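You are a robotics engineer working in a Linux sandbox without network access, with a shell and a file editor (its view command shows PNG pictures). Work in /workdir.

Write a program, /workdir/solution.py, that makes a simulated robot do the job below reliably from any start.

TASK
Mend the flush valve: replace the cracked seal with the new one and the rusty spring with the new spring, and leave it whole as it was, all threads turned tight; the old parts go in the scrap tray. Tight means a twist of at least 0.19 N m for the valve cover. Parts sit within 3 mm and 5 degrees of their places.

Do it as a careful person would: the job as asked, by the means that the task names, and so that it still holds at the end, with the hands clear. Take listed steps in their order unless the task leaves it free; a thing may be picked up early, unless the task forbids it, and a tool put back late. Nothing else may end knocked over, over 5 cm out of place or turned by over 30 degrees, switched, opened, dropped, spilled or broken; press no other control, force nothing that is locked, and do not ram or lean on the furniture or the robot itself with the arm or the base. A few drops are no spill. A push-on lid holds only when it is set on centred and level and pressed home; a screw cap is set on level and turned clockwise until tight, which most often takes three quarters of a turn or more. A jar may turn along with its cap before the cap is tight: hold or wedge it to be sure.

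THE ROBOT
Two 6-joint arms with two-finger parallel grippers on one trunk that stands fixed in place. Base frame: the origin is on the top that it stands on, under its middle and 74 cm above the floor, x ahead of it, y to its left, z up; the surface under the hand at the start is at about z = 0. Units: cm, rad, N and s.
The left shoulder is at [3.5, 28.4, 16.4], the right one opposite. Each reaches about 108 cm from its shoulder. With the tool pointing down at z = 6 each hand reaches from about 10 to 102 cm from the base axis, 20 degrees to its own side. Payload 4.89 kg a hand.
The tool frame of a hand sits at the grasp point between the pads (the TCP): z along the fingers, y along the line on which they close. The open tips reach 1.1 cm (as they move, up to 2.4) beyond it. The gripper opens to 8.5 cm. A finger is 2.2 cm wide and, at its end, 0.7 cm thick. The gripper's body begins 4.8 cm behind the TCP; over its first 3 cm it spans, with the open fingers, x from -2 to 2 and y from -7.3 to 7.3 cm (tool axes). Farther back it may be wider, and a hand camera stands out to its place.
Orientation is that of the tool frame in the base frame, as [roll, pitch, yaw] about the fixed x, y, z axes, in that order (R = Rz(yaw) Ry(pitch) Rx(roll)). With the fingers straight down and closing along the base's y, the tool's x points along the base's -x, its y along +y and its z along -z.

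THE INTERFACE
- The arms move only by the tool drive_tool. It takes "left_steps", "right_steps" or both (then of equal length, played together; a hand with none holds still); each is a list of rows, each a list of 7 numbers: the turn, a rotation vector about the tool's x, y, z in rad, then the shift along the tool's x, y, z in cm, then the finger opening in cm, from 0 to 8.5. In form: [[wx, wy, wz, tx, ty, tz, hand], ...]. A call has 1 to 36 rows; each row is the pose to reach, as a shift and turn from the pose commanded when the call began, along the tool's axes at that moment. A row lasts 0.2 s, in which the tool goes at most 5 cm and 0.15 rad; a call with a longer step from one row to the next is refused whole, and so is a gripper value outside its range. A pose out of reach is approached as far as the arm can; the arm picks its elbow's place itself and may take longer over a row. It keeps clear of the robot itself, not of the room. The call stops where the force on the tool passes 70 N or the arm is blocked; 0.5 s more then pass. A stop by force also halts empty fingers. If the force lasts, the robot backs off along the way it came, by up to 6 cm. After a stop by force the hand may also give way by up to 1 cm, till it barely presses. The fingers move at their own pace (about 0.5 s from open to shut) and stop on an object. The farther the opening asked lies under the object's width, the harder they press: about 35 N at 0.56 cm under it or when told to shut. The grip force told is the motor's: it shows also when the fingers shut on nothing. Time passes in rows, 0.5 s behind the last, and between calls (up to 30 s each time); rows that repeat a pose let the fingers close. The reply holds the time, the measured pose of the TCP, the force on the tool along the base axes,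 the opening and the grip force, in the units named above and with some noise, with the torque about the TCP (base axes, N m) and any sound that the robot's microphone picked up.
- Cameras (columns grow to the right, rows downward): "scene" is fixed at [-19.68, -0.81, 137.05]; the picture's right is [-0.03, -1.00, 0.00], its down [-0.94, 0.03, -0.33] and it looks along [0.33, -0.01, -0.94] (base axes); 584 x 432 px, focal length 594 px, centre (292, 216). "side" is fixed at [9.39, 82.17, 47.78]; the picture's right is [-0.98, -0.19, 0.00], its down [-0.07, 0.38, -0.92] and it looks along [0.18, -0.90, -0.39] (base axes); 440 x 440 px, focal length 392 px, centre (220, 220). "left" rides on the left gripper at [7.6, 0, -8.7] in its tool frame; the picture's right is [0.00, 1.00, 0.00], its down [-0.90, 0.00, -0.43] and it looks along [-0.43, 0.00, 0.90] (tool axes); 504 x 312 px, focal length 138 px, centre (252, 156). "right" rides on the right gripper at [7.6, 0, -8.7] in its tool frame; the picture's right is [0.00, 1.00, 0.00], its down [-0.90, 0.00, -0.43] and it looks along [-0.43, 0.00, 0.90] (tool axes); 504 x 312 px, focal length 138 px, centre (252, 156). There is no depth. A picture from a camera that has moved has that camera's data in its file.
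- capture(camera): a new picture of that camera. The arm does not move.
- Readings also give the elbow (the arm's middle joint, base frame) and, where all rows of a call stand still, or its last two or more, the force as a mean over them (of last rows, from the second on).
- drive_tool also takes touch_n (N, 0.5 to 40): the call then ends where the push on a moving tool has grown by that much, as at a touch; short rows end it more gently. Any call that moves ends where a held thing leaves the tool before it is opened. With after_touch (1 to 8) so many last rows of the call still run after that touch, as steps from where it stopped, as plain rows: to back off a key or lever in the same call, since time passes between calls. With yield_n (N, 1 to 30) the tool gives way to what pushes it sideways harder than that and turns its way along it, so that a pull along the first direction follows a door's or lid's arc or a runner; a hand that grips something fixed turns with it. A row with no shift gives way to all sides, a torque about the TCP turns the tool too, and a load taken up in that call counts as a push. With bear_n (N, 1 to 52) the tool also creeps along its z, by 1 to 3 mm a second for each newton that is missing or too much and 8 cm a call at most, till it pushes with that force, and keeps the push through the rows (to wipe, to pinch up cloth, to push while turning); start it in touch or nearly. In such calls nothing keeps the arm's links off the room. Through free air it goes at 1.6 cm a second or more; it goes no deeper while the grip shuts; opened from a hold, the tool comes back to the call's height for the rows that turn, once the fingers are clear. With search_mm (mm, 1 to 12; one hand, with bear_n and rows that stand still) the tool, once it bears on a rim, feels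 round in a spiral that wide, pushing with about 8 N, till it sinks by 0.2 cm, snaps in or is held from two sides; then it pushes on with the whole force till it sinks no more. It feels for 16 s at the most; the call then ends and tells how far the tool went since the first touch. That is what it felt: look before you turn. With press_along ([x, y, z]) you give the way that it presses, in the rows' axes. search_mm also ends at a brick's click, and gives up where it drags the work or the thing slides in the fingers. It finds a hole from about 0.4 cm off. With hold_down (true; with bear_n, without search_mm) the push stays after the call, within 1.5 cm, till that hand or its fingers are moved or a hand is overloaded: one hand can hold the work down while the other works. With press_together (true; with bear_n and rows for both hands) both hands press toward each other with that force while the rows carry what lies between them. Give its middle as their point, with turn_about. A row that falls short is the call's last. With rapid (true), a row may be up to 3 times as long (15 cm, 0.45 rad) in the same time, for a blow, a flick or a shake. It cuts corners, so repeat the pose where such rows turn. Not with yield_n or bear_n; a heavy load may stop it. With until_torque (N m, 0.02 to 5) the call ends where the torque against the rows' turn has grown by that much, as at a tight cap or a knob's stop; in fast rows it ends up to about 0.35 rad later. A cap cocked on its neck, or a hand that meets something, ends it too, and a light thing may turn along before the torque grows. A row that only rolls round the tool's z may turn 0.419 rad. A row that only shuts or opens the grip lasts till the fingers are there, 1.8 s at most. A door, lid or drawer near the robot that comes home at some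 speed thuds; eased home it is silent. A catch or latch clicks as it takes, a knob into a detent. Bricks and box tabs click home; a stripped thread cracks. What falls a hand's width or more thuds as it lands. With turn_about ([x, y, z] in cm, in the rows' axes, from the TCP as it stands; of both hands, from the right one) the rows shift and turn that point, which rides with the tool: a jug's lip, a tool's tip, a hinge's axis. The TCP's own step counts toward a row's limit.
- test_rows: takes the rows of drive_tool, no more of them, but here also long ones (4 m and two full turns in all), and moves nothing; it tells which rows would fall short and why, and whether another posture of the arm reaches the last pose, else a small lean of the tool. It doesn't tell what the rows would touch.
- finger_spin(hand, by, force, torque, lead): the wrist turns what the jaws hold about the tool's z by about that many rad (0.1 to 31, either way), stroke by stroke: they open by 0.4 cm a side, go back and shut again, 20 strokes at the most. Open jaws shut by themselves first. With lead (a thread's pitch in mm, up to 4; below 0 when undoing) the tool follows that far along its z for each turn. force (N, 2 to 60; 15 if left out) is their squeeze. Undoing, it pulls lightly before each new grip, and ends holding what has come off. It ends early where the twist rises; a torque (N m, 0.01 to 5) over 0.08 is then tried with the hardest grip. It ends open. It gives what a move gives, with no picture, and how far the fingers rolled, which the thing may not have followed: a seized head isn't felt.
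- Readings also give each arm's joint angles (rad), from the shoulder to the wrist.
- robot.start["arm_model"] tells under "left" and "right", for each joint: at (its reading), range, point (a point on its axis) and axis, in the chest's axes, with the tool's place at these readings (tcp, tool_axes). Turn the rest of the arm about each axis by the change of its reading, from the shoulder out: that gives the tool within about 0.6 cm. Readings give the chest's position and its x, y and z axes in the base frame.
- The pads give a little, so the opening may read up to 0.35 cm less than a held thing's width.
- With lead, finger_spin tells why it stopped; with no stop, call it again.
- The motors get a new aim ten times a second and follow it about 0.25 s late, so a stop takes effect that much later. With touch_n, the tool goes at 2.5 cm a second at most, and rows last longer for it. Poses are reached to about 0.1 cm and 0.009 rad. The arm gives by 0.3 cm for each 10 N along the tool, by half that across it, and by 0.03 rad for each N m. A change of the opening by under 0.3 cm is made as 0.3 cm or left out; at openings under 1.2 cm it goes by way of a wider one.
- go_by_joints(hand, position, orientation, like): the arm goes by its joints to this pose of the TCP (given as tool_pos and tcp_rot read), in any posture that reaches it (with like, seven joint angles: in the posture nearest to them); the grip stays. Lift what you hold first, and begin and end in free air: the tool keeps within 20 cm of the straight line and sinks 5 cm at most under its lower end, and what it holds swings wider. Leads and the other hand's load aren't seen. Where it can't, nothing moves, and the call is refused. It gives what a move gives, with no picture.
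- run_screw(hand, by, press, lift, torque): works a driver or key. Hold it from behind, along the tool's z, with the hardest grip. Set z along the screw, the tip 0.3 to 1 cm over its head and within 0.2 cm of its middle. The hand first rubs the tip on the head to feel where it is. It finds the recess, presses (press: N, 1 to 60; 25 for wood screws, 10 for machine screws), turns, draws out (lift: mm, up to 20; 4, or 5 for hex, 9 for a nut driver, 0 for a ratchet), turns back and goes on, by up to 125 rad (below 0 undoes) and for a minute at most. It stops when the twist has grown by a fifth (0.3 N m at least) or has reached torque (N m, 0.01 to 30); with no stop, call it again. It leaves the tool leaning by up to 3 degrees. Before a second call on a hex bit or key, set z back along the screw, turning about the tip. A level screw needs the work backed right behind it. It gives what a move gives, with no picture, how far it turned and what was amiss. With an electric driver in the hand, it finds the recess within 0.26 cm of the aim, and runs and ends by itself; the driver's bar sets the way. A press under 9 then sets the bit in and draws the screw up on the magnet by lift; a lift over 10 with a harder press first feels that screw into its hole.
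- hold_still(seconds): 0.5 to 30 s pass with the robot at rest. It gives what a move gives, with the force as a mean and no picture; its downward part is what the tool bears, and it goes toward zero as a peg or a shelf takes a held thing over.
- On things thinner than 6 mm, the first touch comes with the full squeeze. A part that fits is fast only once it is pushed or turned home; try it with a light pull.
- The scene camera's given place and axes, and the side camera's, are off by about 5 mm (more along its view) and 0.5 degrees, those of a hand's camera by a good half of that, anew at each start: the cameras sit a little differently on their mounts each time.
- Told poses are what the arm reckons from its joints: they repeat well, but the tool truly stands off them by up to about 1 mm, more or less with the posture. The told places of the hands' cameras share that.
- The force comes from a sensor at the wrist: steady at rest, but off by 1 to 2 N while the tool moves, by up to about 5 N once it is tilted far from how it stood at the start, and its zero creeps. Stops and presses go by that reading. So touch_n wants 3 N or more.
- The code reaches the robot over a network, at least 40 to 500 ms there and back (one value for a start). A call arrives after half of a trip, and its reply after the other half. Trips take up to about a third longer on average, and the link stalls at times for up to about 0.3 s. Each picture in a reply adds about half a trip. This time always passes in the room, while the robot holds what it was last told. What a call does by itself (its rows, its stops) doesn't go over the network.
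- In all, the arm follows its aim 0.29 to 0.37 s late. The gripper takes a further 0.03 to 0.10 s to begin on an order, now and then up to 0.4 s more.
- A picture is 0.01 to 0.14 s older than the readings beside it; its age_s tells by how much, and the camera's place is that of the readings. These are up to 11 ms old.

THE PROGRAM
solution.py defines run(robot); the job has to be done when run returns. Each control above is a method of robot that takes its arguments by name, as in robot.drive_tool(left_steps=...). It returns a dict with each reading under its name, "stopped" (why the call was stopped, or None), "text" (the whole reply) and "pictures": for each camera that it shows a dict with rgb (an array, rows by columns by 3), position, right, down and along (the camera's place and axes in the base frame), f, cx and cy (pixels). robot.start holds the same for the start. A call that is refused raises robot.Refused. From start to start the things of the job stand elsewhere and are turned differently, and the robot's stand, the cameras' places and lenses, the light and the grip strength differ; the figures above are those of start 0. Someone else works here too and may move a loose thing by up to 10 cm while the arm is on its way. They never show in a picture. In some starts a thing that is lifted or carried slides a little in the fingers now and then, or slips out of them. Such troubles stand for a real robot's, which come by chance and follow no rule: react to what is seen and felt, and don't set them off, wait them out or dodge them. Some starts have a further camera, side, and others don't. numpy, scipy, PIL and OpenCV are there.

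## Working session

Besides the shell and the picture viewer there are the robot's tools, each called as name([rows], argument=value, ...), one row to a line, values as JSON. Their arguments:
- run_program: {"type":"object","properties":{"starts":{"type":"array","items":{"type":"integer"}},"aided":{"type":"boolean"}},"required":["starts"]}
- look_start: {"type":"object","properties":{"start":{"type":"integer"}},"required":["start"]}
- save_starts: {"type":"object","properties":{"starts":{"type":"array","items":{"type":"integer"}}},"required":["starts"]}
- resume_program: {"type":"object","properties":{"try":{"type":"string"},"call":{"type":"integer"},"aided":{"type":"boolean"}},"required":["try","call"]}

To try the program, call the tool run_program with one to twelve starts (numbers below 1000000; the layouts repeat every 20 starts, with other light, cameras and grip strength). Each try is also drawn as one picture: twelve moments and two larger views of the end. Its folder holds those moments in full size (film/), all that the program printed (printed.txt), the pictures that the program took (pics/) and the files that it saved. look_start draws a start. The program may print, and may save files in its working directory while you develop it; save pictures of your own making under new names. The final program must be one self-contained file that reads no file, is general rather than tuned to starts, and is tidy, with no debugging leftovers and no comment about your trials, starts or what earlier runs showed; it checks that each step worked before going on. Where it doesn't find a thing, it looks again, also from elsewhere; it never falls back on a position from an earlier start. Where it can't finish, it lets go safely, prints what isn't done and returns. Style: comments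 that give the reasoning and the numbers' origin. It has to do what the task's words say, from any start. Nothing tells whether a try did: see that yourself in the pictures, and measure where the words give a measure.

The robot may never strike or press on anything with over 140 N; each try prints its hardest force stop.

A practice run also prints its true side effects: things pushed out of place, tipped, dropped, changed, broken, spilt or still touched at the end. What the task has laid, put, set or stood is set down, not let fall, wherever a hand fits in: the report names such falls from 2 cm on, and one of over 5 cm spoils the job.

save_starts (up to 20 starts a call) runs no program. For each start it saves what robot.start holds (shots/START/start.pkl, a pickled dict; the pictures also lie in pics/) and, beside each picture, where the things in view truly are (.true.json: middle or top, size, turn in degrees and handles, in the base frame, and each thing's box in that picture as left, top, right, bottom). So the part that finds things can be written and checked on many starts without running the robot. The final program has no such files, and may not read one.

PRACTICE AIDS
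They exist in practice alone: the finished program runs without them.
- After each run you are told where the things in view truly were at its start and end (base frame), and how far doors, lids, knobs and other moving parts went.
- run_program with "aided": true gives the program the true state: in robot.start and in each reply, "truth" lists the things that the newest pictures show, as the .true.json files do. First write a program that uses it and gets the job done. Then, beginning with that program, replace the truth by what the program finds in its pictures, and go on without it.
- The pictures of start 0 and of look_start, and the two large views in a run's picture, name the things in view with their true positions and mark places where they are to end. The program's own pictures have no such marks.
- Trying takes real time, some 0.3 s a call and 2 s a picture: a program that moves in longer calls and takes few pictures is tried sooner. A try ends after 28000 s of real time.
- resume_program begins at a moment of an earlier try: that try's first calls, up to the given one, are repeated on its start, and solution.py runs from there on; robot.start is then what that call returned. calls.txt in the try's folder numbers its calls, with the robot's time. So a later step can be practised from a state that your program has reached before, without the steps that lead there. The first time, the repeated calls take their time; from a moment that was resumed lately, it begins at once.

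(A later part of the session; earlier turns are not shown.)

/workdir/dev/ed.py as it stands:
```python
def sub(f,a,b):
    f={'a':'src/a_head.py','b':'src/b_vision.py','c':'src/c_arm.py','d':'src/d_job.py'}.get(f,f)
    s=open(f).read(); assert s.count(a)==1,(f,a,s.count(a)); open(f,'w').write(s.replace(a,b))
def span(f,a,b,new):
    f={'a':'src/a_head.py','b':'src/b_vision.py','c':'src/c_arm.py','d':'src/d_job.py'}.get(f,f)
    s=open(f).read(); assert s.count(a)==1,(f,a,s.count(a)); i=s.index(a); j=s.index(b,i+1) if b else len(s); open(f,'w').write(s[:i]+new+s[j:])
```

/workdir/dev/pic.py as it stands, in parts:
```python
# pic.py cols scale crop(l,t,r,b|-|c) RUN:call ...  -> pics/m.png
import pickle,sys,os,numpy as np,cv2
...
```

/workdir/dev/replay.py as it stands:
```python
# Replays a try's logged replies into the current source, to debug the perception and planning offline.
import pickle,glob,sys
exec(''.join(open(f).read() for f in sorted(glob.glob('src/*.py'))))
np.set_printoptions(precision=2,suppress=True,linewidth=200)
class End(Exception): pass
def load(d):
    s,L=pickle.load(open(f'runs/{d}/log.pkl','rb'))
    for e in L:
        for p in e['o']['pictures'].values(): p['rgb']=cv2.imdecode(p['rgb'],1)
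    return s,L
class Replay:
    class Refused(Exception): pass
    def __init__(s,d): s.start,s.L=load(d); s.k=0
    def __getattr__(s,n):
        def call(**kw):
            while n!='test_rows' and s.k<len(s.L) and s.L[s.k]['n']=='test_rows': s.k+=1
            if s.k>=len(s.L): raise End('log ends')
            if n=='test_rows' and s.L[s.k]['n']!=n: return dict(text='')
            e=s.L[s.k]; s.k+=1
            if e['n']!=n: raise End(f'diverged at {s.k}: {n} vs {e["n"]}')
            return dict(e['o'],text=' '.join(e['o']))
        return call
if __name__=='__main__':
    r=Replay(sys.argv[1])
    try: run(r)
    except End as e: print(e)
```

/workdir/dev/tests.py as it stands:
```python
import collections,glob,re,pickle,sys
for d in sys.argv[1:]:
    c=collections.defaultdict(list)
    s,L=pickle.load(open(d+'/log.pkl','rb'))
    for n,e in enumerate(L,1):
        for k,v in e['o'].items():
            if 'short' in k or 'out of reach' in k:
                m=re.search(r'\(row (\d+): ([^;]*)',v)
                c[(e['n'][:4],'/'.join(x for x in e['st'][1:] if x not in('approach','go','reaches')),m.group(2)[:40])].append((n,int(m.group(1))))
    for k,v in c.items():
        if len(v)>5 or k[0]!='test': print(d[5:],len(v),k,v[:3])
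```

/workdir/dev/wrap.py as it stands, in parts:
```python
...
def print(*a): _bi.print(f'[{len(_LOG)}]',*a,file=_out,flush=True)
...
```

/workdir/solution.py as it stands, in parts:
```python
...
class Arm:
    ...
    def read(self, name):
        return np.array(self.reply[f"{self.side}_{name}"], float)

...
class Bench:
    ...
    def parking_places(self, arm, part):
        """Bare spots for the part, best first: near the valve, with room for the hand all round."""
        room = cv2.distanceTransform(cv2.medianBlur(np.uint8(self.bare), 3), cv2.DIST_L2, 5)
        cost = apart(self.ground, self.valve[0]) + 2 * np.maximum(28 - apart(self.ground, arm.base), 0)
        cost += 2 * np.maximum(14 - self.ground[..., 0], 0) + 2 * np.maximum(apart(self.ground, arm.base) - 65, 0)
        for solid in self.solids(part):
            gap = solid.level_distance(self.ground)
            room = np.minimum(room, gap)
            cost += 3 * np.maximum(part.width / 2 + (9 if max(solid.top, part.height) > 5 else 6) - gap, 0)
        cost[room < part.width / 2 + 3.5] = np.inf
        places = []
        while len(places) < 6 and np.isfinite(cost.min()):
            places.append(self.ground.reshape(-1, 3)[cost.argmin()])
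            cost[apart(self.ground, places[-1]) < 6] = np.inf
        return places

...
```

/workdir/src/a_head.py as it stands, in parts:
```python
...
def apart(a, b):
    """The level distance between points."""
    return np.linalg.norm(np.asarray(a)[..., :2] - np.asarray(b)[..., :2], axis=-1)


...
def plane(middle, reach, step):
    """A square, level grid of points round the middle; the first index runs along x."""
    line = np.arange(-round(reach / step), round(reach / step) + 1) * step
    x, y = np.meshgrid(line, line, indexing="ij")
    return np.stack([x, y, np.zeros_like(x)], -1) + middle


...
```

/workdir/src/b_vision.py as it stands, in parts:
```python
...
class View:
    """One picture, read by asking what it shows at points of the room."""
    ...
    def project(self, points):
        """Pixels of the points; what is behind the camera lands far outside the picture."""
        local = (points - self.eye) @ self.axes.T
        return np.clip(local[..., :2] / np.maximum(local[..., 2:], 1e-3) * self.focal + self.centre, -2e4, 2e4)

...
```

```bash
cd /workdir && python - <<'E'
exec(open('dev/ed.py').read())
sub('d','cost += 2 * np.maximum(14 - self.ground[..., 0], 0)','cost += 4 * np.maximum(16 - self.ground[..., 0], 0)')
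E
timeout 900 python dev/fake.py 2 3 13 18 | cut -c1-250; cat src/*.py dev/x3.py dev/wrap.py > solution.py
```

```text
2 14 t 452 calls 180 cpu 3 [[18, -2], [36, -41], [33, -3], [26, -29], [39, -18]] []
3 14 t 464 calls 180 cpu 3 [[27, 2], [34, -43], [18, 3], [31, -21], [16, -25]] []
13 14 t 443 calls 177 cpu 2 [[29, -22], [37, -40], [28, 2], [19, 3], [33, -6]] []
18 14 t 445 calls 178 cpu 2 [[18, -2], [27, -31], [33, -3], [40, 2], [16, 10]] []
```

run_program(starts=[0,1,3,7,12,14,16,19,4,6,8,9], aided=true)

```text
start 0: the program ran to its end; ended at 559 s after 346 calls; force stops 0; side effects: none; picture: runs/017_start0/film.png
truly, at the start (base frame, cm): new seal middle [9.9, -20.9, 0.5], turned 164.0 degrees; new spring middle [16.2, -30.9, 1.0], turned -36.0 degrees; valve cover middle [19.3, 0.0, 11.5], turned -90.0 degrees; push button middle [19.3, 0.0, 17.6], turned -90.0 degrees; scrap top [22.8, 27.0, 0.4], turned -90.0 degrees; leaflet middle [44.5, -13.8, 13.3], turned -108.0 degrees
truly, at the end (base frame, cm): new seal middle [19.3, 0.0, 9.0], turned -107.0 degrees; new spring middle [19.3, 0.1, 13.0], turned -5.0 degrees; valve cover middle [19.3, 0.0, 11.5], turned 63.0 degrees; push button middle [19.3, 0.0, 17.6], turned -80.0 degrees; cracked seal middle [22.5, 28.0, 0.9], turned -165.0 degrees; rusty spring middle [22.8, 23.4, 1.4], turned -105.0 degrees; scrap top [22.8, 27.0, 0.4], turned -90.0 degrees
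real 560 cpu 7 ['[346] The valve is mended.']

start 1: the program ran to its end; ended at 552 s after 328 calls; force stops 0; side effects: none; picture: runs/017_start1/film.png
truly, at the start (base frame, cm): new seal middle [10.0, -22.8, 0.5], turned 114.0 degrees; new spring middle [29.9, -14.7, 1.0], turned 59.0 degrees; valve cover middle [24.3, -5.0, 11.5], turned -90.0 degrees; push button middle [24.3, -5.0, 17.6], turned -90.0 degrees; scrap top [27.8, 22.0, 0.4], turned -90.0 degrees; leaflet middle [58.8, -12.0, 13.3], turned -91.0 degrees
truly, at the end (base frame, cm): new seal middle [24.3, -4.9, 9.0], turned -126.0 degrees; new spring middle [24.2, -4.9, 13.0], turned 179.0 degrees; valve cover middle [24.3, -5.0, 11.5], turned 93.0 degrees; push button middle [24.3, -5.0, 17.6], turned -90.0 degrees; cracked seal middle [27.4, 23.0, 0.9], turned -180.0 degrees; rusty spring middle [27.6, 18.4, 1.4], turned -134.0 degrees; scrap top [27.8, 22.0, 0.4], turned -90.0 degrees
real 555 cpu 7 ['[328] The valve is mended.']

start 3: the program ran to its end; ended at 749 s after 340 calls; force stops 0; side effects: none; picture: runs/017_start3/film.png
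truly, at the start (base frame, cm): new seal middle [22.9, -21.9, 0.5], turned -173.0 degrees; new spring middle [28.3, -28.7, 1.0], turned 45.0 degrees; valve cover middle [19.3, -10.0, 11.5], turned -90.0 degrees; push button middle [19.3, -10.0, 17.6], turned -90.0 degrees; scrap top [22.8, 17.0, 0.4], turned -90.0 degrees; leaflet middle [48.9, -9.9, 13.3], turned -84.0 degrees
truly, at the end (base frame, cm): new seal middle [19.3, -9.9, 9.0], turned 36.0 degrees; new spring middle [19.4, -10.0, 13.0], turned 146.0 degrees; valve cover middle [19.3, -10.0, 11.5], turned 4.0 degrees; push button middle [19.3, -10.0, 17.7], turned -90.0 degrees; cracked seal middle [22.8, 17.9, 0.9], turned 135.0 degrees; rusty spring middle [22.8, 13.3, 1.4], turned 179.0 degrees; scrap top [22.8, 17.0, 0.4], turned -90.0 degrees
real 759 cpu 7 ['[340] The valve is mended.']

start 7: the program ran to its end; ended at 579 s after 312 calls; force stops 0; side effects: none; picture: runs/017_start7/film.png
truly, at the start (base frame, cm): new seal middle [21.2, -20.4, 0.5], turned 22.0 degrees; new spring middle [28.8, -28.7, 1.0], turned -166.0 degrees; valve cover middle [24.3, -10.0, 11.5], turned -90.0 degrees; push button middle [24.3, -10.0, 17.6], turned -90.0 degrees; scrap top [27.8, 17.0, 0.4], turned -90.0 degrees; leaflet middle [60.0, -6.4, 13.3], turned -105.0 degrees; scrap tray middle [27.8, 17.0, 1.5], turned -90.0 degrees
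truly, at the end (base frame, cm): new seal middle [24.3, -9.9, 9.0], turned -123.0 degrees; new spring middle [24.4, -9.8, 13.0], turned -50.0 degrees; valve cover middle [24.3, -10.0, 11.5], turned 101.0 degrees; push button middle [24.3, -10.0, 17.6], turned -75.0 degrees; cracked seal middle [27.8, 17.5, 0.9], turned -163.0 degrees; rusty spring middle [27.8, 13.2, 1.4], turned -163.0 degrees; scrap top [27.8, 17.0, 0.4], turned -90.0 degrees
real 614 cpu 7 ['[312] The valve is mended.']

start 12: the program ran to its end; ended at 713 s after 413 calls; force stops 0; side effects: none; picture: runs/017_start12/film.png
truly, at the start (base frame, cm): new seal middle [9.3, -26.6, 0.5], turned 174.0 degrees; new spring middle [44.4, -13.5, 1.0], turned -155.0 degrees; valve cover middle [24.3, 5.0, 11.5], turned -90.0 degrees; push button middle [24.3, 5.0, 17.6], turned -90.0 degrees; scrap top [27.8, 32.0, 0.4], turned -90.0 degrees; leaflet middle [50.0, 17.5, 13.3], turned -89.0 degrees
truly, at the end (base frame, cm): strainer middle [24.2, 5.0, 11.5], turned -16.0 degrees; spring retainer middle [24.3, 4.9, 14.5], turned -61.0 degrees; valve cover middle [24.3, 5.0, 11.5], turned 105.0 degrees; push button middle [24.3, 5.0, 17.6], turned -75.0 degrees; cracked seal middle [27.8, 32.7, 0.9], turned -61.0 degrees; rusty spring middle [28.0, 28.6, 1.4], turned 120.0 degrees; scrap top [27.8, 32.0, 0.4], turned -90.0 degrees
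real 763 cpu 9 ['[413] The valve is mended.']

start 14: the program ran to its end; ended at 1502 s after 783 calls; force stops 0; side effects: none; picture: runs/017_start14/film.png
truly, at the start (base frame, cm): new seal middle [18.7, -9.9, 0.5], turned 37.0 degrees; new spring middle [9.0, -3.5, 1.0], turned 73.0 degrees; valve cover middle [19.3, 5.0, 11.5], turned -90.0 degrees; push button middle [19.3, 5.0, 17.6], turned -90.0 degrees; scrap top [22.8, 32.0, 0.4], turned -90.0 degrees; leaflet middle [54.4, 10.6, 13.3], turned -106.0 degrees
truly, at the end (base frame, cm): new seal middle [19.3, 5.0, 9.0], turned -83.0 degrees; piston middle [35.1, 16.1, 0.7], turned -73.0 degrees; strainer middle [16.1, 18.0, 0.6], turned 20.0 degrees; new spring middle [9.0, -3.5, 1.0], turned 73.0 degrees; spring retainer middle [28.0, 17.1, 0.5], turned -90.0 degrees; valve cover middle [27.0, -21.0, 4.2], turned 71.0 degrees; push button middle [29.0, -7.0, 1.2], turned -111.0 degrees; cracked seal middle [23.0, 29.3, 0.9], turned -59.0 degrees; scrap top [22.8, 32.0, 0.4], turned -90.0 degrees; leaflet middle [54.4, 10.6, 13.3], turned -106.0 degrees; scrap tray middle [22.8, 32.0, 1.5], turned -90.0 degrees
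real 1494 cpu 13 ['[783] Giving up: it has taken too long.']

start 16: the program ran to its end; ended at 434 s after 221 calls; force stops 0; side effects: pressed on hk wall south with the arm or base; picture: runs/017_start16/film.png
truly, at the start (base frame, cm): new seal middle [25.6, 21.9, 0.5], turned -78.0 degrees; new spring middle [10.5, 8.3, 1.0], turned 60.0 degrees; valve cover middle [25.7, 5.0, 11.5], turned 90.0 degrees; push button middle [25.7, 5.0, 17.6], turned 90.0 degrees; scrap top [22.2, -22.0, 0.4], turned 90.0 degrees
truly, at the end (base frame, cm): new seal middle [25.7, 5.0, 9.0], turned -50.0 degrees; piston middle [25.7, 5.0, 10.2], turned 90.0 degrees; strainer middle [25.8, 5.0, 11.5], turned 90.0 degrees; new spring middle [10.5, 8.3, 1.0], turned 60.0 degrees; spring retainer middle [17.1, -7.0, 0.5], turned 0.0 degrees; valve cover middle [41.1, -6.0, 4.2], turned -70.0 degrees; push button middle [39.0, 7.9, 1.2], turned 105.0 degrees; cracked seal middle [22.1, -25.5, 0.9], turned 45.0 degrees; rusty spring middle [22.1, -18.7, 1.4], turned -91.0 degrees; scrap top [22.2, -22.0, 0.4], turned 90.0 degrees; scrap tray middle [22.2, -22.0, 1.5], turned 90.0 degrees; leaflet middle [-16.4, 7.3, 13.3], turned 89.0 degrees
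real 436 cpu 6 ["[221] Giving up: the new spring can't be brought to the stem."]

start 19: the program ran to its end; ended at 636 s after 333 calls; force stops 0; side effects: none; picture: runs/017_start19/film.png
truly, at the start (base frame, cm): new seal middle [6.7, -21.4, 0.5], turned -13.0 degrees; new spring middle [15.1, -24.5, 1.0], turned 59.0 degrees; valve cover middle [19.3, -15.0, 11.5], turned -90.0 degrees; push button middle [19.3, -15.0, 17.6], turned -90.0 degrees; scrap top [22.8, 12.0, 0.4], turned -90.0 degrees; leaflet middle [51.2, -28.2, 13.3], turned -102.0 degrees
truly, at the end (base frame, cm): new spring middle [19.4, -15.0, 13.0], turned 90.0 degrees; valve cover middle [19.3, -15.0, 11.5], turned 101.0 degrees; push button middle [19.3, -15.0, 17.6], turned -91.0 degrees; cracked seal middle [22.7, 14.2, 0.9], turned -164.0 degrees; rusty spring middle [22.7, 7.7, 1.4], turned -163.0 degrees; scrap top [22.8, 12.0, 0.4], turned -90.0 degrees
real 667 cpu 7 ['[333] The valve is mended.']

start 4: the program ran to its end; ended at 408 s after 289 calls; force stops 0; side effects: none; picture: runs/017_start4/film.png
truly, at the start (base frame, cm): new seal middle [20.3, -23.4, 0.5], turned 17.0 degrees; new spring middle [24.5, -14.3, 1.0], turned 16.0 degrees; valve cover middle [19.3, 0.0, 11.5], turned -90.0 degrees; push button middle [19.3, 0.0, 17.6], turned -90.0 degrees; scrap top [22.8, 27.0, 0.4], turned -90.0 degrees; leaflet middle [50.6, 12.2, 13.3], turned -74.0 degrees
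truly, at the end (base frame, cm): new seal middle [20.3, -23.4, 0.5], turned 17.0 degrees; new spring middle [24.5, -14.3, 1.0], turned 16.0 degrees; valve cover middle [19.3, 0.0, 11.5], turned -90.0 degrees; push button middle [14.2, -16.8, 1.6], turned -153.0 degrees; scrap top [22.8, 27.0, 0.4], turned -90.0 degrees
real 353 cpu 6 ['[289] The valve is mended.']

start 6: the program ran to its end; ended at 410 s after 296 calls; force stops 0; side effects: none; picture: runs/017_start6/film.png
truly, at the start (base frame, cm): new seal middle [23.6, -16.8, 0.5], turned -63.0 degrees; new spring middle [13.3, -19.3, 1.0], turned 30.0 degrees; valve cover middle [19.3, -5.0, 11.5], turned -90.0 degrees; push button middle [19.3, -5.0, 17.6], turned -90.0 degrees; scrap top [22.8, 22.0, 0.4], turned -90.0 degrees; leaflet middle [51.2, 1.3, 13.3], turned -78.0 degrees
truly, at the end (base frame, cm): new seal middle [23.6, -16.8, 0.5], turned -63.0 degrees; piston middle [19.3, -5.0, 10.2], turned -90.0 degrees; strainer middle [19.3, -5.0, 11.5], turned -90.0 degrees; new spring middle [13.3, -19.3, 1.0], turned 30.0 degrees; spring retainer middle [19.3, -5.0, 14.5], turned -90.0 degrees; valve cover middle [27.4, -36.3, 2.7], turned -23.0 degrees; push button middle [29.1, 7.0, 1.2], turned -90.0 degrees; cracked seal middle [19.3, -5.0, 9.0], turned -90.0 degrees; scrap top [22.8, 22.0, 0.4], turned -90.0 degrees; leaflet middle [51.2, 1.3, 13.3], turned -78.0 degrees
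real 378 cpu 6 ['[296] The valve is mended.']

start 8: the program ran to its end; ended at 336 s after 257 calls; force stops 0; side effects: none; picture: runs/017_start8/film.png
truly, at the start (base frame, cm): new seal middle [21.5, -12.4, 0.5], turned 113.0 degrees; new spring middle [9.0, -7.3, 1.0], turned -109.0 degrees; valve cover middle [19.3, 0.0, 11.5], turned -90.0 degrees; push button middle [19.3, 0.0, 17.6], turned -90.0 degrees; scrap top [22.8, 27.0, 0.4], turned -90.0 degrees; leaflet middle [58.3, 11.0, 13.3], turned -96.0 degrees
truly, at the end (base frame, cm): new seal middle [29.1, -12.8, 1.9], turned 75.0 degrees; new spring middle [9.0, -7.3, 1.0], turned -109.0 degrees; valve cover middle [19.3, 0.0, 11.5], turned -90.0 degrees; push button middle [19.3, 0.0, 17.6], turned -90.0 degrees; scrap top [22.8, 27.0, 0.4], turned -90.0 degrees; leaflet middle [58.3, 11.0, 13.3], turned -96.0 degrees; scrap tray middle [22.8, 27.0, 1.5], turned -90.0 degrees
real 310 cpu 5 ['[257] The valve is mended.']

start 9: the program ran to its end; ended at 371 s after 282 calls; force stops 0; side effects: none; picture: runs/017_start9/film.png
truly, at the start (base frame, cm): new seal middle [39.1, -16.9, 0.5], turned 71.0 degrees; new spring middle [30.2, -29.0, 1.0], turned -147.0 degrees; valve cover middle [24.3, -15.0, 11.5], turned -90.0 degrees; push button middle [24.3, -15.0, 17.6], turned -90.0 degrees; scrap top [27.8, 12.0, 0.4], turned -90.0 degrees; leaflet middle [57.9, -12.5, 13.3], turned -87.0 degrees
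truly, at the end (base frame, cm): new seal middle [39.1, -16.9, 0.5], turned 71.0 degrees; new spring middle [19.3, -0.5, 1.0], turned -90.0 degrees; valve cover middle [24.3, -15.0, 11.5], turned -90.0 degrees; push button middle [24.3, -15.0, 17.6], turned -90.0 degrees; scrap top [27.8, 12.0, 0.4], turned -90.0 degrees; scrap tray middle [27.8, 12.0, 1.5], turned -90.0 degrees; leaflet middle [57.9, -12.5, 13.3], turned -87.0 degrees
real 348 cpu 6 ['[282] The valve is mended.']
```

```bash
cd /workdir; grep -H Setback runs/017_start{0,1,3,7,12,14,16,19}/log.txt | cut -c9-260; python dev/tests.py runs/017*
```

```text
_start1/log.txt:[243] Setback: the fingers shut to 0.0 cm, so they haven't got the valve cover.
_start3/log.txt:[254] Setback: the valve cover doesn't go down the stem.
_start12/log.txt:[203] Setback: the left arm can't look where it should.
_start14/log.txt:[125] Setback: the piston has slipped out of the fingers.
_start14/log.txt:[350] Setback: the piston can't be stood upright.
_start14/log.txt:[527] Setback: the piston can't be stood upright.
_start14/log.txt:[636] Setback: the piston has slipped out of the fingers.
_start14/log.txt:[720] Setback: the piston has slipped out of the fingers.
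_start14/log.txt:[768] Setback: the fingers shut to 0.0 cm, so they haven't got the piston.
_start16/log.txt:[127] Setback: stopped in row 21 (left hand): the arm was blocked (arm near the robot's body); the commanded pose is now the measured one.
_start16/log.txt:[154] Setback: stopped in row 12 (left hand): the arm was blocked (arm near the robot's body); the commanded pose is now the measured one.
_start16/log.txt:[200] Setback: stopped in row 5 (left hand): the arm was blocked (upper arm on something outside); the commanded pose is now the measured one.
_start16/log.txt:[203] Setback: stopped in row 5 (left hand): the arm was blocked (upper arm on something outside); the commanded pose is now the measured one.
_start16/log.txt:[206] Setback: stopped in row 5 (left hand): the arm was blocked (upper arm on something outside); the commanded pose is now the measured one.
_start16/log.txt:[209] Setback: stopped in row 4 (left hand): the arm was blocked (upper arm on something outside); the commanded pose is now the measured one.
_start16/log.txt:[212] Setback: stopped in row 5 (left hand): the arm was blocked (upper arm on something outside); the commanded pose is now the measured one.
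_start16/log.txt:[215] Setback: stopped in row 5 (left hand): the arm was blocked (upper arm on something outside); the commanded pose is now the measured one.
_start16/log.txt:[218] Setback: stopped in row 5 (left hand): the arm was blocked (upper arm on something outside); the commanded pose is now the measured one.
_start16/log.txt:[221] Setback: stopped in row 5 (left hand): the arm was blocked (upper arm on something outside); the commanded pose is now the measured one.
_start19/log.txt:[134] Setback: the new seal isn't where it was.
017_start4 1 ('driv', '', "the arm would meet the robot's body") [(183, 4)]
```

View /workdir/runs/017_start16/film.png

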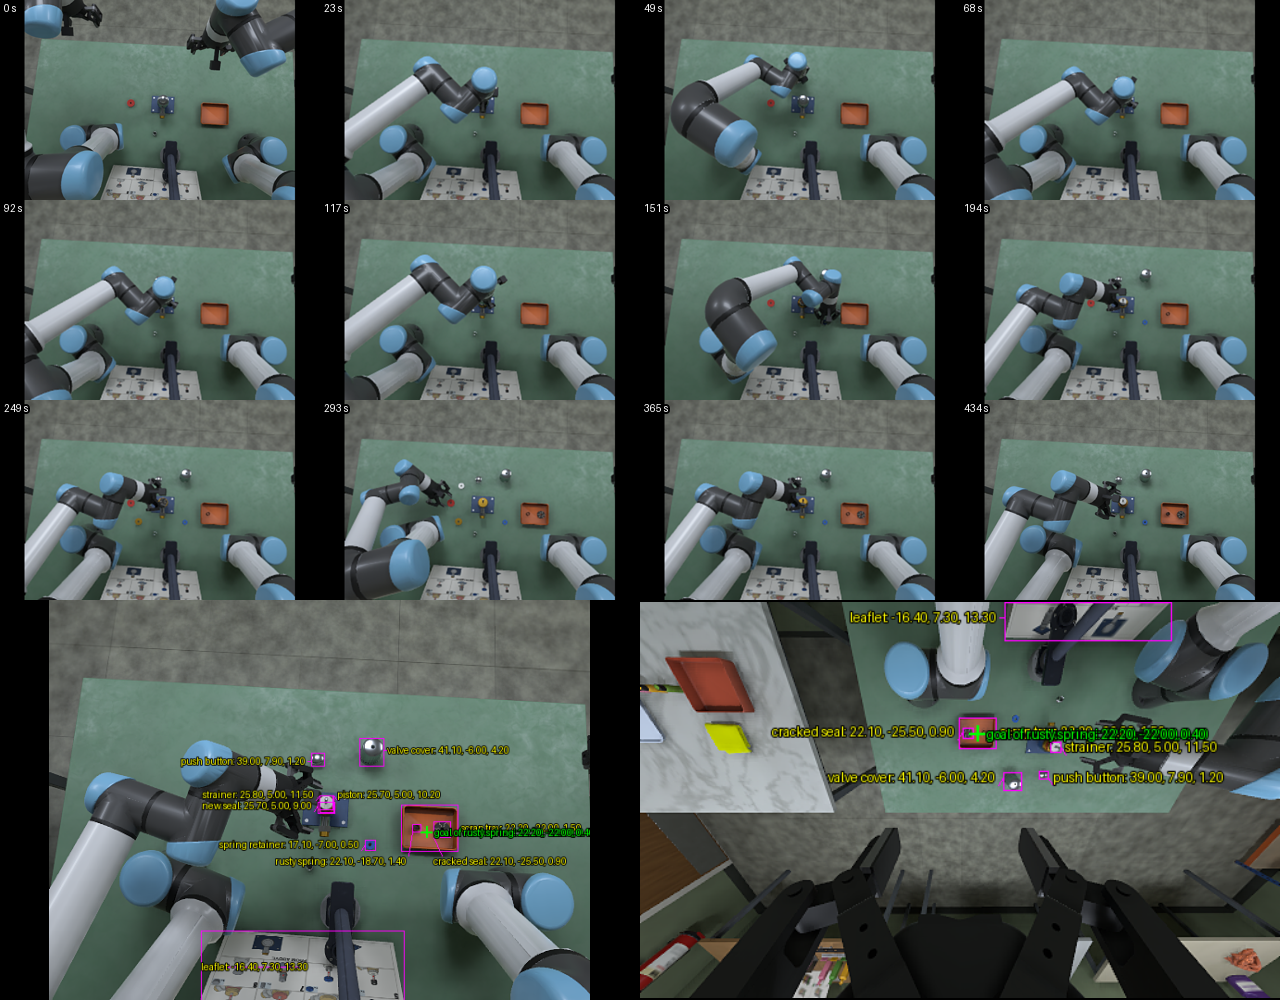

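```bash
cd /workdir && python - <<'E'
import pickle,numpy as np,glob
np.set_printoptions(precision=2,suppress=True,linewidth=200)
s,L=pickle.load(open('runs/017_start16/log.pkl','rb'))
for k in (125,126,127,128,152,153,154,155,198,200,201,203):
    e=L[k-1]; o=e['o']
    if e['n']=='drive_tool': print(k,e['st'][-4:],o['left_tool_pos'],o['left_elbow'],o['left_joint angles'],o['left_wrist_force'],o['time_s'])
for d in sorted(glob.glob('runs/01[67]_*')):
    s,L=pickle.load(open(d+'/log.pkl','rb'))
    E=np.array([e['o'][sd+'_elbow'] for e in L if e['n']=='drive_tool' for sd in('left','right')])
    print(d[5:],'min x',E[E[:,0].argmin()],'max|y|',np.abs(E[:,1]).max(), [round(e['o']['time_s']-p['o']['time_s']-0.2*len(list(e['kw'].values())[0])) for p,e in zip([x for x in L if x['n']=='drive_tool'],[x for x in L if x['n']=='drive_tool'][1:]) if len(e['kw'])==1 and e['o']['time_s']-p['o']['time_s']-0.2*len(list(e['kw'].values())[0])>6])
E
python dev/show.py 017_start1 232 246 cover; grep -A12 "^\[23[0-9]\]" runs/017_start1/log.txt | head -12
```

```text
127 ['locate', 'look_down', 'approach', 'move'] [25.64, 22.45, 19.46] [-19.48, 31.21, 48.7] [-0.375, -0.709, 0.0, 2.431, 1.279, 1.052, 0.813] [-0.8, 2.2, -0.3] 284.1
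128 ['transfer', 'let_go', 'back_off', 'move'] [25.66, 22.44, 19.46] [-19.38, 31.21, 48.72] [-0.375, -0.707, 0.0, 2.431, 1.278, 1.051, 0.812] [-1.0, 2.3, -0.4] 285.3
154 ['locate', 'look_down', 'approach', 'move'] [16.48, 17.49, 20.21] [-19.81, 42.0, 50.19] [0.026, -0.653, 0.0, 2.381, 1.22, 1.107, 0.686] [0.1, 2.8, -0.4] 326.7
155 ['transfer', 'let_go', 'back_off', 'move'] [16.5, 17.48, 20.23] [-19.81, 42.0, 50.19] [0.026, -0.651, 0.0, 2.381, 1.22, 1.107, 0.684] [0.3, 2.6, -0.5] 327.9
198 ['transfer', 'attempt', 'back_off', 'plumb'] [25.66, 5.76, 22.5] [-13.3, 48.19, 53.79] [0.346, -0.497, 0.0, 2.454, 2.218, 0.953, 2.002] [-2.2, 1.4, -0.3] 400.9
200 ['locate', 'look_down', 'approach', 'move'] [23.13, 6.61, 26.3] [-17.2, 49.3, 51.3] [0.333, -0.607, 0.0, 2.382, 1.976, 0.932, 1.908] [-1.9, 1.6, -0.1] 404.5
201 ['transfer', 'let_go', 'back_off', 'move'] [23.13, 6.61, 26.3] [-17.2, 49.3, 51.3] [0.333, -0.609, 0.0, 2.384, 1.977, 0.932, 1.908] [-2.0, 1.7, -0.4] 405.7
203 ['locate', 'look_down', 'approach', 'move'] [22.96, 6.91, 26.07] [-17.4, 49.01, 51.22] [0.321, -0.611, 0.0, 2.382, 1.943, 0.925, 1.866] [-2.3, 1.8, 0.1] 409.1
016_start1 min x [ -8.1  -42.11  56.5 ] max|y| 48.21 [71]
016_start10 min x [ -5.4 -46.4  57.1] max|y| 48.31 [144]
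016_start11 min x [ -1.22 -48.21  57.8 ] max|y| 48.21 [96]
016_start12 min x [-30.12 -41.78  38.88] max|y| 63.48 [6, 24, 14]
016_start14 min x [-9.31 73.5  40.48] max|y| 73.5 []
016_start15 min x [-8.59 47.4  55.99] max|y| 52.4 []
016_start2 min x [-11.71 -32.6   53.91] max|y| 56.71 []
016_start4 min x [-10.69 -39.62  55.39] max|y| 58.69 []
016_start5 min x [-11.6  -51.8   53.79] max|y| 57.0 []
016_start6 min x [-31.11 -31.38  34.1 ] max|y| 50.71 []
016_start8 min x [-18.81 -42.8   50.9 ] max|y| 53.59 []
016_start9 min x [-12.   -39.29  54.79] max|y| 56.71 []
017_start0 min x [ -7.39 -50.8   55.8 ] max|y| 50.8 []
017_start1 min x [ -9.9  -42.31  55.8 ] max|y| 48.29 []
017_start12 min x [-20.1   56.99  46.4 ] max|y| 56.99 []
017_start14 min x [ -9.29 -46.3   55.79] max|y| 73.61 []
017_start16 min x [-19.81  42.    50.19] max|y| 49.58 []
017_start19 min x [-16.31 -48.79  51.91] max|y| 68.5 []
017_start3 min x [-14.7 -36.   53.1] max|y| 67.39 []
017_start4 min x [-27.11 -50.8   41.6 ] max|y| 59.3 []
017_start6 min x [-15.98 -31.1   51.1 ] max|y| 50.69 []
017_start7 min x [ -9.31 -53.2   54.49] max|y| 53.2 []
017_start8 min x [-24.3  -42.79  46.21] max|y| 49.12 []
017_start9 min x [-10.79 -50.89  54.41] max|y| 50.89 []
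233 403s approach/move  (35.11 -19.55 16.24) y-1.83 F(-0.4 -0.1 0.0) T(0.03 -0.02 0.01) g 8.53 0.1   valve cov(33.1 -27.0 4.2)64
234 404s settle/set_fingers  (35.11 -19.55 16.27) y-1.83 F(-0.1 -0.1 -0.2) T(0.03 0.02 0.01) g 8.53 0.0   valve cov(33.1 -27.0 4.2)64
235 capture right transfer/attempt/fetch/locate/look_down/look valve cov(33.1 -27.0 4.2)64
237 406s approach/move  (35.01 -19.70 14.64) y-1.83 F(-0.3 0.0 0.3) T(0.01 -0.01 0.00) g 6.93 0.0   valve cov(33.1 -27.0 4.2)64
238 407s settle/set_fingers  (35.02 -19.69 14.66) y-1.83 F(-0.4 0.2 0.3) T(-0.02 -0.03 0.00) g 6.93 0.1   valve cov(33.1 -27.0 4.2)64
239 capture right transfer/attempt/fetch/pick_up/look valve cov(33.1 -27.0 4.2)64
240 409s pick_up/move  (32.97 -26.93 11.71) y-1.83 F(-0.1 0.2 -0.3) T(-0.03 0.01 -0.01) g 6.93 0.0   valve cov(37.9 -23.8 4.2)64
241 412s pick_up/move touch_n=4 (33.04 -26.97 6.63) y-1.83 F(-0.2 -0.5 0.1) T(0.07 0.01 0.02) g 6.93 0.2   valve cov(37.9 -23.8 4.2)64
242 414s grip/set_fingers  (33.04 -26.97 6.62) y-1.83 F(-0.2 -0.5 -0.1) T(0.07 0.01 0.01) g 0.0 16.2   valve cov(37.9 -23.8 4.2)64
243 415s grip/set_fingers  (33.03 -26.97 6.62) y-1.83 F(-0.2 -0.7 -0.2) T(0.09 0.02 0.01) g 6.95 0.1   valve cov(37.9 -23.8 4.2)64
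244 416s back_off/move  (33.02 -26.97 7.99) y-1.83 F(-0.4 -0.4 -0.6) T(0.07 -0.03 -0.02) g 6.95 0.0   valve cov(37.9 -23.8 4.2)64
246 418s approach/move  (33.03 -19.44 16.25) y-1.57 F(-0.3 -0.3 -0.1) T(0.03 -0.02 0.00) g 8.53 0.0   valve cov(37.9 -23.8 4.2)64
[231] 399 s: the spring retainer is on the stem.
[235]   sees the valve cover at [ 33.04 -26.98], doubt 0.01 clear 0.45
[239]   sees the valve cover at [ 33.02 -26.98], doubt 0.03 clear 0.46
[243] Setback: the fingers shut to 0.0 cm, so they haven't got the valve cover.
[252]   sees the valve cover at [ 37.8  -23.86], doubt 0.00 clear 0.45
[256]   sees the valve cover at [ 37.82 -23.82], doubt 0.02 clear 0.46
[266]   on the stem at 0.06 True
[284]   snug with 0.01 to go
[295]   twists [0.   0.2  0.24 0.3  0.34 0.35 0.63]
[297] 504 s: the valve cover is on the stem.
[301]   sees the push button at [16.97  8.01], doubt 0.09 clear 0.44
[305]   sees the push button at [17.    8.01], doubt 0.15 clear 0.39
```

```bash
cd /workdir && python dev/show.py 017_start3 224 256 cover | cut -c1-330
```

```text
224 502s grip/set_fingers  (16.94 2.94 2.74) y2.88 F(-0.5 1.9 0.8) T(-0.25 -0.19 0.11) g 2.48 20.9   valve cov(34.0 -42.9 4.2)24
225 504s pick_up/move  (18.76 2.50 5.24) y2.88 F(-1.0 1.7 0.2) T(-0.21 -0.18 0.07) g 2.48 20.4   valve cov(34.0 -42.9 4.2)24
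227 512s approach/move  (18.81 -9.99 21.82) y-0.00 F(-0.6 -1.5 0.1) T(0.20 -0.02 0.17) g 2.48 20.9   valve cov(34.0 -42.9 4.2)24
228 513s settle/set_fingers  (18.82 -9.97 21.81) y-0.00 F(-0.8 -1.4 -0.2) T(0.17 -0.07 0.16) g 2.48 20.8   valve cov(34.0 -42.9 4.2)24
229 capture right transfer/attempt/fit_ring/look valve cov(34.0 -42.9 4.2)24
230 515s thread_on/move touch_n=6 (18.92 -9.94 20.79) y-0.00 F(-1.1 -1.1 -0.2) T(0.13 -0.11 0.13) g 2.48 21.0   valve cov(34.0 -42.9 4.2)24
231 518s thread_on/plumb touch_n=6 (18.88 -9.96 19.50) y-0.00 F(-1.0 -1.3 0.1) T(0.14 -0.03 0.13) g 2.48 20.9   valve cov(34.0 -42.9 4.2)24
232 522s thread_on/plumb touch_n=7 (18.86 -9.97 16.88) y-0.00 F(-0.3 -1.1 1.4) T(0.14 -0.06 0.13) g 2.48 20.9 STOP row 13: touch  valve cov(34.0 -42.9 4.2)24
233 523s release/set_fingers  (18.97 -10.02 16.87) y-0.00 F(-0.6 -1.2 0.3) T(0.14 -0.03 0.13) g 4.0 0.1   valve cov(34.0 -42.9 4.2)24
234 524s back_off/plumb  (18.95 -9.99 22.51) y-0.00 F(-0.9 -1.1 -0.2) T(0.12 -0.10 0.09) g 4.0 0.1   valve cov(34.0 -42.9 4.2)24
236 530s approach/move  (34.07 -35.29 16.32) y-1.57 F(-0.6 -0.3 0.5) T(0.02 -0.09 0.01) g 8.47 0.1   valve cov(34.0 -42.9 4.2)24
237 532s settle/set_fingers  (34.05 -35.28 16.32) y-1.57 F(-0.6 -0.4 0.5) T(0.04 -0.09 0.00) g 8.47 0.1   valve cov(34.0 -42.9 4.2)24
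238 capture right transfer/attempt/fetch/locate/look_down/look valve cov(34.0 -42.9 4.2)24
240 535s approach/move  (35.97 -35.63 14.63) y-1.83 F(-0.4 -0.1 0.6) T(0.01 -0.06 -0.01) g 6.88 0.0   valve cov(34.0 -42.9 4.2)24
241 536s settle/set_fingers  (35.97 -35.63 14.64) y-1.83 F(-0.3 0.0 0.7) T(0.00 -0.04 -0.01) g 6.88 0.2   valve cov(34.0 -42.9 4.2)24
242 capture right transfer/attempt/fetch/pick_up/look valve cov(34.0 -42.9 4.2)24
243 539s pick_up/move  (33.95 -42.89 11.67) y-1.83 F(0.1 0.0 0.3) T(-0.02 0.04 0.00) g 6.88 0.1   valve cov(34.0 -42.9 4.2)24
244 543s pick_up/move touch_n=4 (34.01 -42.86 6.61) y-1.83 F(-0.5 0.1 0.3) T(-0.05 -0.06 0.01) g 6.88 0.0   valve cov(34.0 -42.9 4.2)24
245 545s grip/set_fingers  (34.00 -42.86 6.63) y-1.83 F(-0.7 0.1 0.4) T(-0.03 -0.11 0.00) g 5.44 21.1   valve cov(34.0 -42.9 4.2)24
246 548s pick_up/move  (33.93 -42.85 11.78) y-1.83 F(-0.5 -0.2 -2.0) T(0.01 -0.08 -0.03) g 5.22 20.7   valve cov(33.8 -43.0 5.9)24
248 553s approach/move  (19.21 -9.97 25.63) y-0.52 F(-0.4 0.0 -1.5) T(-0.03 -0.07 0.01) g 5.22 20.7   valve cov(19.3 -10.1 19.7)99
249 554s settle/set_fingers  (19.23 -9.97 25.63) y-0.53 F(-0.4 0.0 -1.5) T(-0.03 -0.07 0.01) g 5.22 20.7   valve cov(19.3 -10.1 19.7)99
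250 558s thread_on/move touch_n=6 (19.31 -9.92 19.46) y-0.53 F(-0.5 0.2 -1.7) T(-0.05 -0.05 -0.03) g 5.22 20.5 STOP row 15: touch  valve cov(19.3 -10.0 13.6)99
251 561s fit_cover/thread_on bear_n=7 search_mm=5 (19.23 -9.94 18.68) y-0.53 F(-0.4 0.1 -1.4) T(-0.03 -0.03 0.00) g 5.22 21.2 STOP row 2: it sank and bears again, or is held from two sides {'the right tool went since the first touch': [-0.09, -0.03, -0.8]} valve cov(19.2 -10.0 12.8)99
252 563s thread_on/plumb touch_n=7 (19.20 -9.92 17.97) y-0.53 F(-0.7 -0.4 -1.1) T(0.08 -0.07 -0.02) g 5.22 20.8 STOP row 4: touch  valve cov(19.3 -10.0 12.1)99
253 564s thread_on/plumb touch_n=7 (19.20 -9.92 17.93) y-0.53 F(-0.5 -0.3 -1.3) T(-0.04 -0.06 -0.04) g 5.22 21.1 STOP row 2: touch  valve cov(19.3 -10.0 12.1)99
254 566s thread_on/plumb touch_n=15 (19.20 -9.92 17.97) y-0.52 F(-1.0 -0.7 -1.1) T(-0.01 -0.05 -0.02) g 5.22 20.9 STOP row 2: touch  valve cov(19.3 -10.0 12.1)99
255 567s back_off/plumb touch_n=12 (19.20 -9.92 18.01) y-0.52 F(-1.0 -0.5 -0.6) T(-0.04 -0.03 0.03) g 5.22 21.1 STOP row 3: touch  valve cov(19.3 -10.0 12.1)99
256 569s back_off/plumb touch_n=6 (19.20 -9.92 18.01) y-0.52 F(-0.6 -0.1 -1.5) T(0.01 -0.08 0.00) g 5.22 20.8 STOP row 3: touch  valve cov(19.3 -10.0 12.1)99
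```

```bash
cd /workdir && for s in 4 6 8 9; do echo == $s; grep -h "SETBACK\|Error\|SHOT .* 25 " runs/017_start$s/log.txt | sed "s/{'name': '[a-z ]*', //; s/'foot_top.*//; s/'//g" | cut -c1-150; done; python dev/show.py 017_start19 128 140 "new seal" | cut -c1-200
```

```text
== 4
[62] SHOT tip0 25 centre: [16.4, -14.2, 1.6], size: [3.4, 3.4, 2.3], yaw: -64.0, tilt: 74, 
[93] SHOT tip1 25 centre: [16.1, -14.2, 1.2], size: [3.4, 3.4, 2.3], yaw: 180.0, tilt: 180, 
[124] SHOT tip2 25 centre: [15.5, -14.0, 1.6], size: [3.4, 3.4, 2.3], yaw: -96.0, tilt: 74, 
[155] SHOT tip3 25 centre: [16.0, -13.9, 1.2], size: [3.4, 3.4, 2.3], yaw: -68.0, tilt: 0, 
[168] SHOT pre 25 centre: [16.0, -13.9, 1.2], size: [3.4, 3.4, 2.3], yaw: -68.0, tilt: 0, 
[183] SETBACK the right arm fell short of a pose
[193] SHOT fail 25 centre: [15.0, -16.7, 1.2], size: [3.4, 3.4, 2.3], yaw: -85.0, tilt: 0, 
[217] SHOT drop1 25 centre: [12.1, -14.4, 1.6], size: [3.4, 3.4, 2.3], yaw: -30.0, tilt: 74, 
[229] SETBACK the fingers shut to 2.3 cm, so they havent got the push button
[239] SHOT fail 25 centre: [13.3, -14.5, 1.6], size: [3.4, 3.4, 2.3], yaw: -71.0, tilt: 74, 
[251] SETBACK the fingers shut to 2.3 cm, so they havent got the push button
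[261] SHOT fail 25 centre: [14.2, -15.6, 1.6], size: [3.4, 3.4, 2.3], yaw: -112.0, tilt: 74, 
[273] SETBACK the fingers shut to 2.3 cm, so they havent got the push button
[285] SHOT fail 25 centre: [14.2, -16.8, 1.6], size: [3.4, 3.4, 2.3], yaw: -153.0, tilt: 74, 
== 6
[92] SHOT tip0 25 centre: [34.4, -25.9, 2.8], size: [5.6, 5.5, 8.3], yaw: 0.0, tilt: 90, 
[112] SETBACK the fingers shut to 5.1 cm, so they havent got the valve cover
[122] SHOT fail 25 centre: [34.0, -26.3, 2.7], size: [5.6, 5.5, 8.3], yaw: -1.0, tilt: 90, 
[153] SHOT tip2 25 centre: [33.9, -25.9, 4.2], size: [5.6, 5.5, 8.3], yaw: -51.0, tilt: 180, 
[165] SETBACK the fingers shut to 0.0 cm, so they havent got the valve cover
[175] SHOT fail 25 centre: [41.6, -23.5, 4.2], size: [5.6, 5.5, 8.3], yaw: -51.0, tilt: 180, 
[188] SHOT pre 25 centre: [41.6, -23.5, 4.2], size: [5.6, 5.5, 8.3], yaw: -51.0, tilt: 180, 
[212] SHOT drop0 25 centre: [31.4, -37.9, 2.8], size: [5.6, 5.5, 8.3], yaw: -23.0, tilt: 90, 
[222] SETBACK the hand met something on its way down to the valve cover
[232] SHOT fail 25 centre: [28.0, -36.5, 2.8], size: [5.6, 5.5, 8.3], yaw: -23.0, tilt: 90, 
[242] SETBACK the hand met something on its way down to the valve cover
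[252] SHOT fail 25 centre: [27.6, -36.3, 2.8], size: [5.6, 5.5, 8.3], yaw: -23.0, tilt: 90, 
[262] SETBACK the hand met something on its way down to the valve cover
[272] SHOT fail 25 centre: [27.4, -36.3, 2.7], size: [5.6, 5.5, 8.3], yaw: -23.0, tilt: 90, 
[282] SETBACK the hand met something on its way down to the valve cover
[292] SHOT fail 25 centre: [27.4, -36.3, 2.7], size: [5.6, 5.5, 8.3], yaw: -23.0, tilt: 90, 
== 8
[27] SETBACK the new seal isnt where it was
[37] SHOT fail 25 centre: [29.4, -10.7, 0.5], size: [4.0, 3.8, 1.0], yaw: 137.0, tilt: 0, 
[68] SHOT tip1 25 centre: [28.9, -13.5, 1.9], size: [4.0, 3.8, 1.0], yaw: -105.0, tilt: 90, 
[99] SHOT tip2 25 centre: [29.0, -13.0, 0.5], size: [4.0, 3.8, 1.0], yaw: -33.0, tilt: 180, 
[130] SHOT tip3 25 centre: [29.1, -12.8, 1.9], size: [4.0, 3.8, 1.0], yaw: 75.0, tilt: 90, 
[143] SHOT pre 25 centre: [29.1, -12.8, 1.9], size: [4.0, 3.8, 1.0], yaw: 75.0, tilt: 90, 
[155] SETBACK the fingers shut to 0.9 cm, so they havent got the new seal
[165] SHOT fail 25 centre: [29.1, -12.8, 1.9], size: [4.0, 3.8, 1.0], yaw: 75.0, tilt: 90, 
[177] SETBACK the fingers shut to 0.9 cm, so they havent got the new seal
[187] SHOT fail 25 centre: [29.1, -12.8, 1.9], size: [4.0, 3.8, 1.0], yaw: 75.0, tilt: 90, 
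[199] SETBACK the fingers shut to 0.9 cm, so they havent got the new seal
[209] SHOT fail 25 centre: [29.1, -12.8, 1.9], size: [4.0, 3.8, 1.0], yaw: 75.0, tilt: 90, 
[221] SETBACK the fingers shut to 0.9 cm, so they havent got the new seal
[231] SHOT fail 25 centre: [29.1, -12.8, 1.9], size: [4.0, 3.8, 1.0], yaw: 75.0, tilt: 90, 
[243] SETBACK the fingers shut to 0.9 cm, so they havent got the new seal
[253] SHOT fail 25 centre: [29.1, -12.8, 1.9], size: [4.0, 3.8, 1.0], yaw: 75.0, tilt: 90, 
== 9
[52] SHOT tip0 25 centre: [20.2, -2.1, 0.9], size: [1.9, 1.8, 2.0], yaw: -30.0, tilt: 90, 
[83] SHOT tip1 25 centre: [19.9, -2.0, 1.0], size: [1.9, 1.8, 2.0], yaw: -32.0, tilt: 180, 
[114] SHOT tip2 25 centre: [19.9, -2.1, 0.9], size: [1.9, 1.8, 2.0], yaw: -30.0, tilt: 90, 
[145] SHOT tip3 25 centre: [20.0, -2.1, 1.0], size: [1.9, 1.8, 2.0], yaw: -31.0, tilt: 0, 
[158] SHOT pre 25 centre: [20.0, -2.1, 1.0], size: [1.9, 1.8, 2.0], yaw: -31.0, tilt: 0, 
[182] SHOT drop0 25 centre: [19.4, -0.2, 1.0], size: [1.9, 1.8, 2.0], yaw: -34.0, tilt: 0, 
[206] SHOT drop1 25 centre: [19.6, -0.3, 1.0], size: [1.9, 1.8, 2.0], yaw: -35.0, tilt: 0, 
[230] SHOT drop2 25 centre: [19.3, -0.1, 1.0], size: [1.9, 1.8, 2.0], yaw: -26.0, tilt: 0, 
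[254] SHOT drop3 25 centre: [23.0, 2.4, 1.0], size: [1.9, 1.8, 2.0], yaw: -65.0, tilt: 180, 
[278] SHOT drop4 25 centre: [19.3, -0.5, 1.0], size: [1.9, 1.8, 2.0], yaw: -90.0, tilt: 180, 
128 274s approach/move  (6.61 -21.66 13.38) y-1.57 F(-1.0 -0.3 1.1) T(0.15 -0.10 0.12) g 8.52 0.1   new seal(6.7 -21.4 0.5)-13
129 276s settle/set_fingers  (6.61 -21.63 13.39) y-1.57 F(-1.1 -0.3 1.2) T(0.15 -0.12 0.14) g 8.52 0.1   new seal(6.7 -21.4 0.5)-13
130 capture right transfer/attempt/fetch/locate/look_down/look new seal(6.7 -21.4 0.5)-13
132 280s approach/move  (4.97 -19.61 5.17) y-0.78 F(-2.0 0.0 1.2) T(0.10 -0.15 0.13) g 5.24 0.0   new seal(7.9 -19.2 0.5)-15
133 281s settle/set_fingers  (4.96 -19.63 5.16) y-0.78 F(-1.8 -0.4 1.6) T(0.16 -0.10 0.14) g 5.24 0.1   new seal(11.1 -13.4 0.5)-16
134 capture right transfer/attempt/fetch/pick_up/look new seal(11.1 -13.4 0.5)-16
135 282s back_off/move  (4.90 -19.63 7.98) y-0.79 F(-2.3 -0.2 1.0) T(0.10 -0.20 0.14) g 5.24 0.1   new seal(11.1 -13.4 0.5)-16
137 285s approach/move  (6.30 -20.99 13.45) y-0.79 F(-2.4 -0.3 1.2) T(0.13 -0.19 0.17) g 8.52 0.0   new seal(11.1 -13.4 0.5)-16
138 286s settle/set_fingers  (6.30 -20.98 13.45) y-0.79 F(-2.4 -0.4 1.2) T(0.14 -0.19 0.18) g 8.52 0.2   new seal(11.1 -13.4 0.5)-16
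139 capture right transfer/attempt/fetch/locate/look_down/look new seal(11.1 -13.4 0.5)-16
```

```bash
cd /workdir && cat > dev/samples.py <<'E'
# collects (view, truth) samples of parts seen from plumb above
import pickle,glob,sys
exec(open('dev/replay.py').read().split("if __name__")[0])
out=[]
for d in sys.argv[2:]:
    s,L=load(d[5:])
    for k,e in enumerate(L,1):
        if e['n']=='drive_tool': last=e['o']
        if e['n']!='capture' or e['kw']['camera'] not in('left','right') or not({'look_down','pick_up'}&set(e['st'])): continue
        sd=e['kw']['camera']; p=e['o']['pictures'][sd]
        for t in e['o'].get('truth',[]):
            if 'centre' in t and apart(t['centre'],p['position'])<1.6 and t['centre'][2]<5 and p['position'][2]<27 and 'tray' not in t['name']:
                out.append(dict(id=f'{d[5:]}:{k}',pic=p,t=t,side=sd,reply={a:b for a,b in last.items() if a.startswith(sd)},st=e['st']))
pickle.dump(out,open(sys.argv[1],'wb')); print(len(out))
E
python dev/samples.py dev/samples.pkl runs/016_* runs/017_*; python - <<'E'
exec(open('dev/replay.py').read().split("if __name__")[0])
S=pickle.load(open('dev/samples.pkl','rb'))
def tile(s,reach):
    v=View(s['pic']); g=plane(np.array(s['t']['centre']),reach,reach/64)[:128,:128]
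    im=cv2.remap(s['pic']['rgb'],np.float32(v.project(g)),None,cv2.INTER_CUBIC)[...,::-1].copy()
    cv2.putText(im,f"{s['id'][9:]} t{s['t']['tilt']} z{s['pic']['position'][2]:.0f}",(1,9),0,0.33,(0,255,255)); return im
rows=[]
for name,reach in(('push button',3),('valve cover',6),('new spring',2),('new seal',3)):
    A=[s for s in S if s['t']['name']==name]
    up=[s for s in A if s['t']['tilt']<10]; ly=[s for s in A if 10<s['t']['tilt']<170]; dn=[s for s in A if s['t']['tilt']>170]
    pick=lambda X,n:[X[int(i)] for i in np.linspace(0,len(X)-1,n)]
    rows.append(np.hstack([tile(s,reach) for s in pick(up,4)+pick(ly,4)+pick(dn,2)]))
cv2.imwrite('pics/m.png',np.vstack(rows))
E
```

```text
302
```

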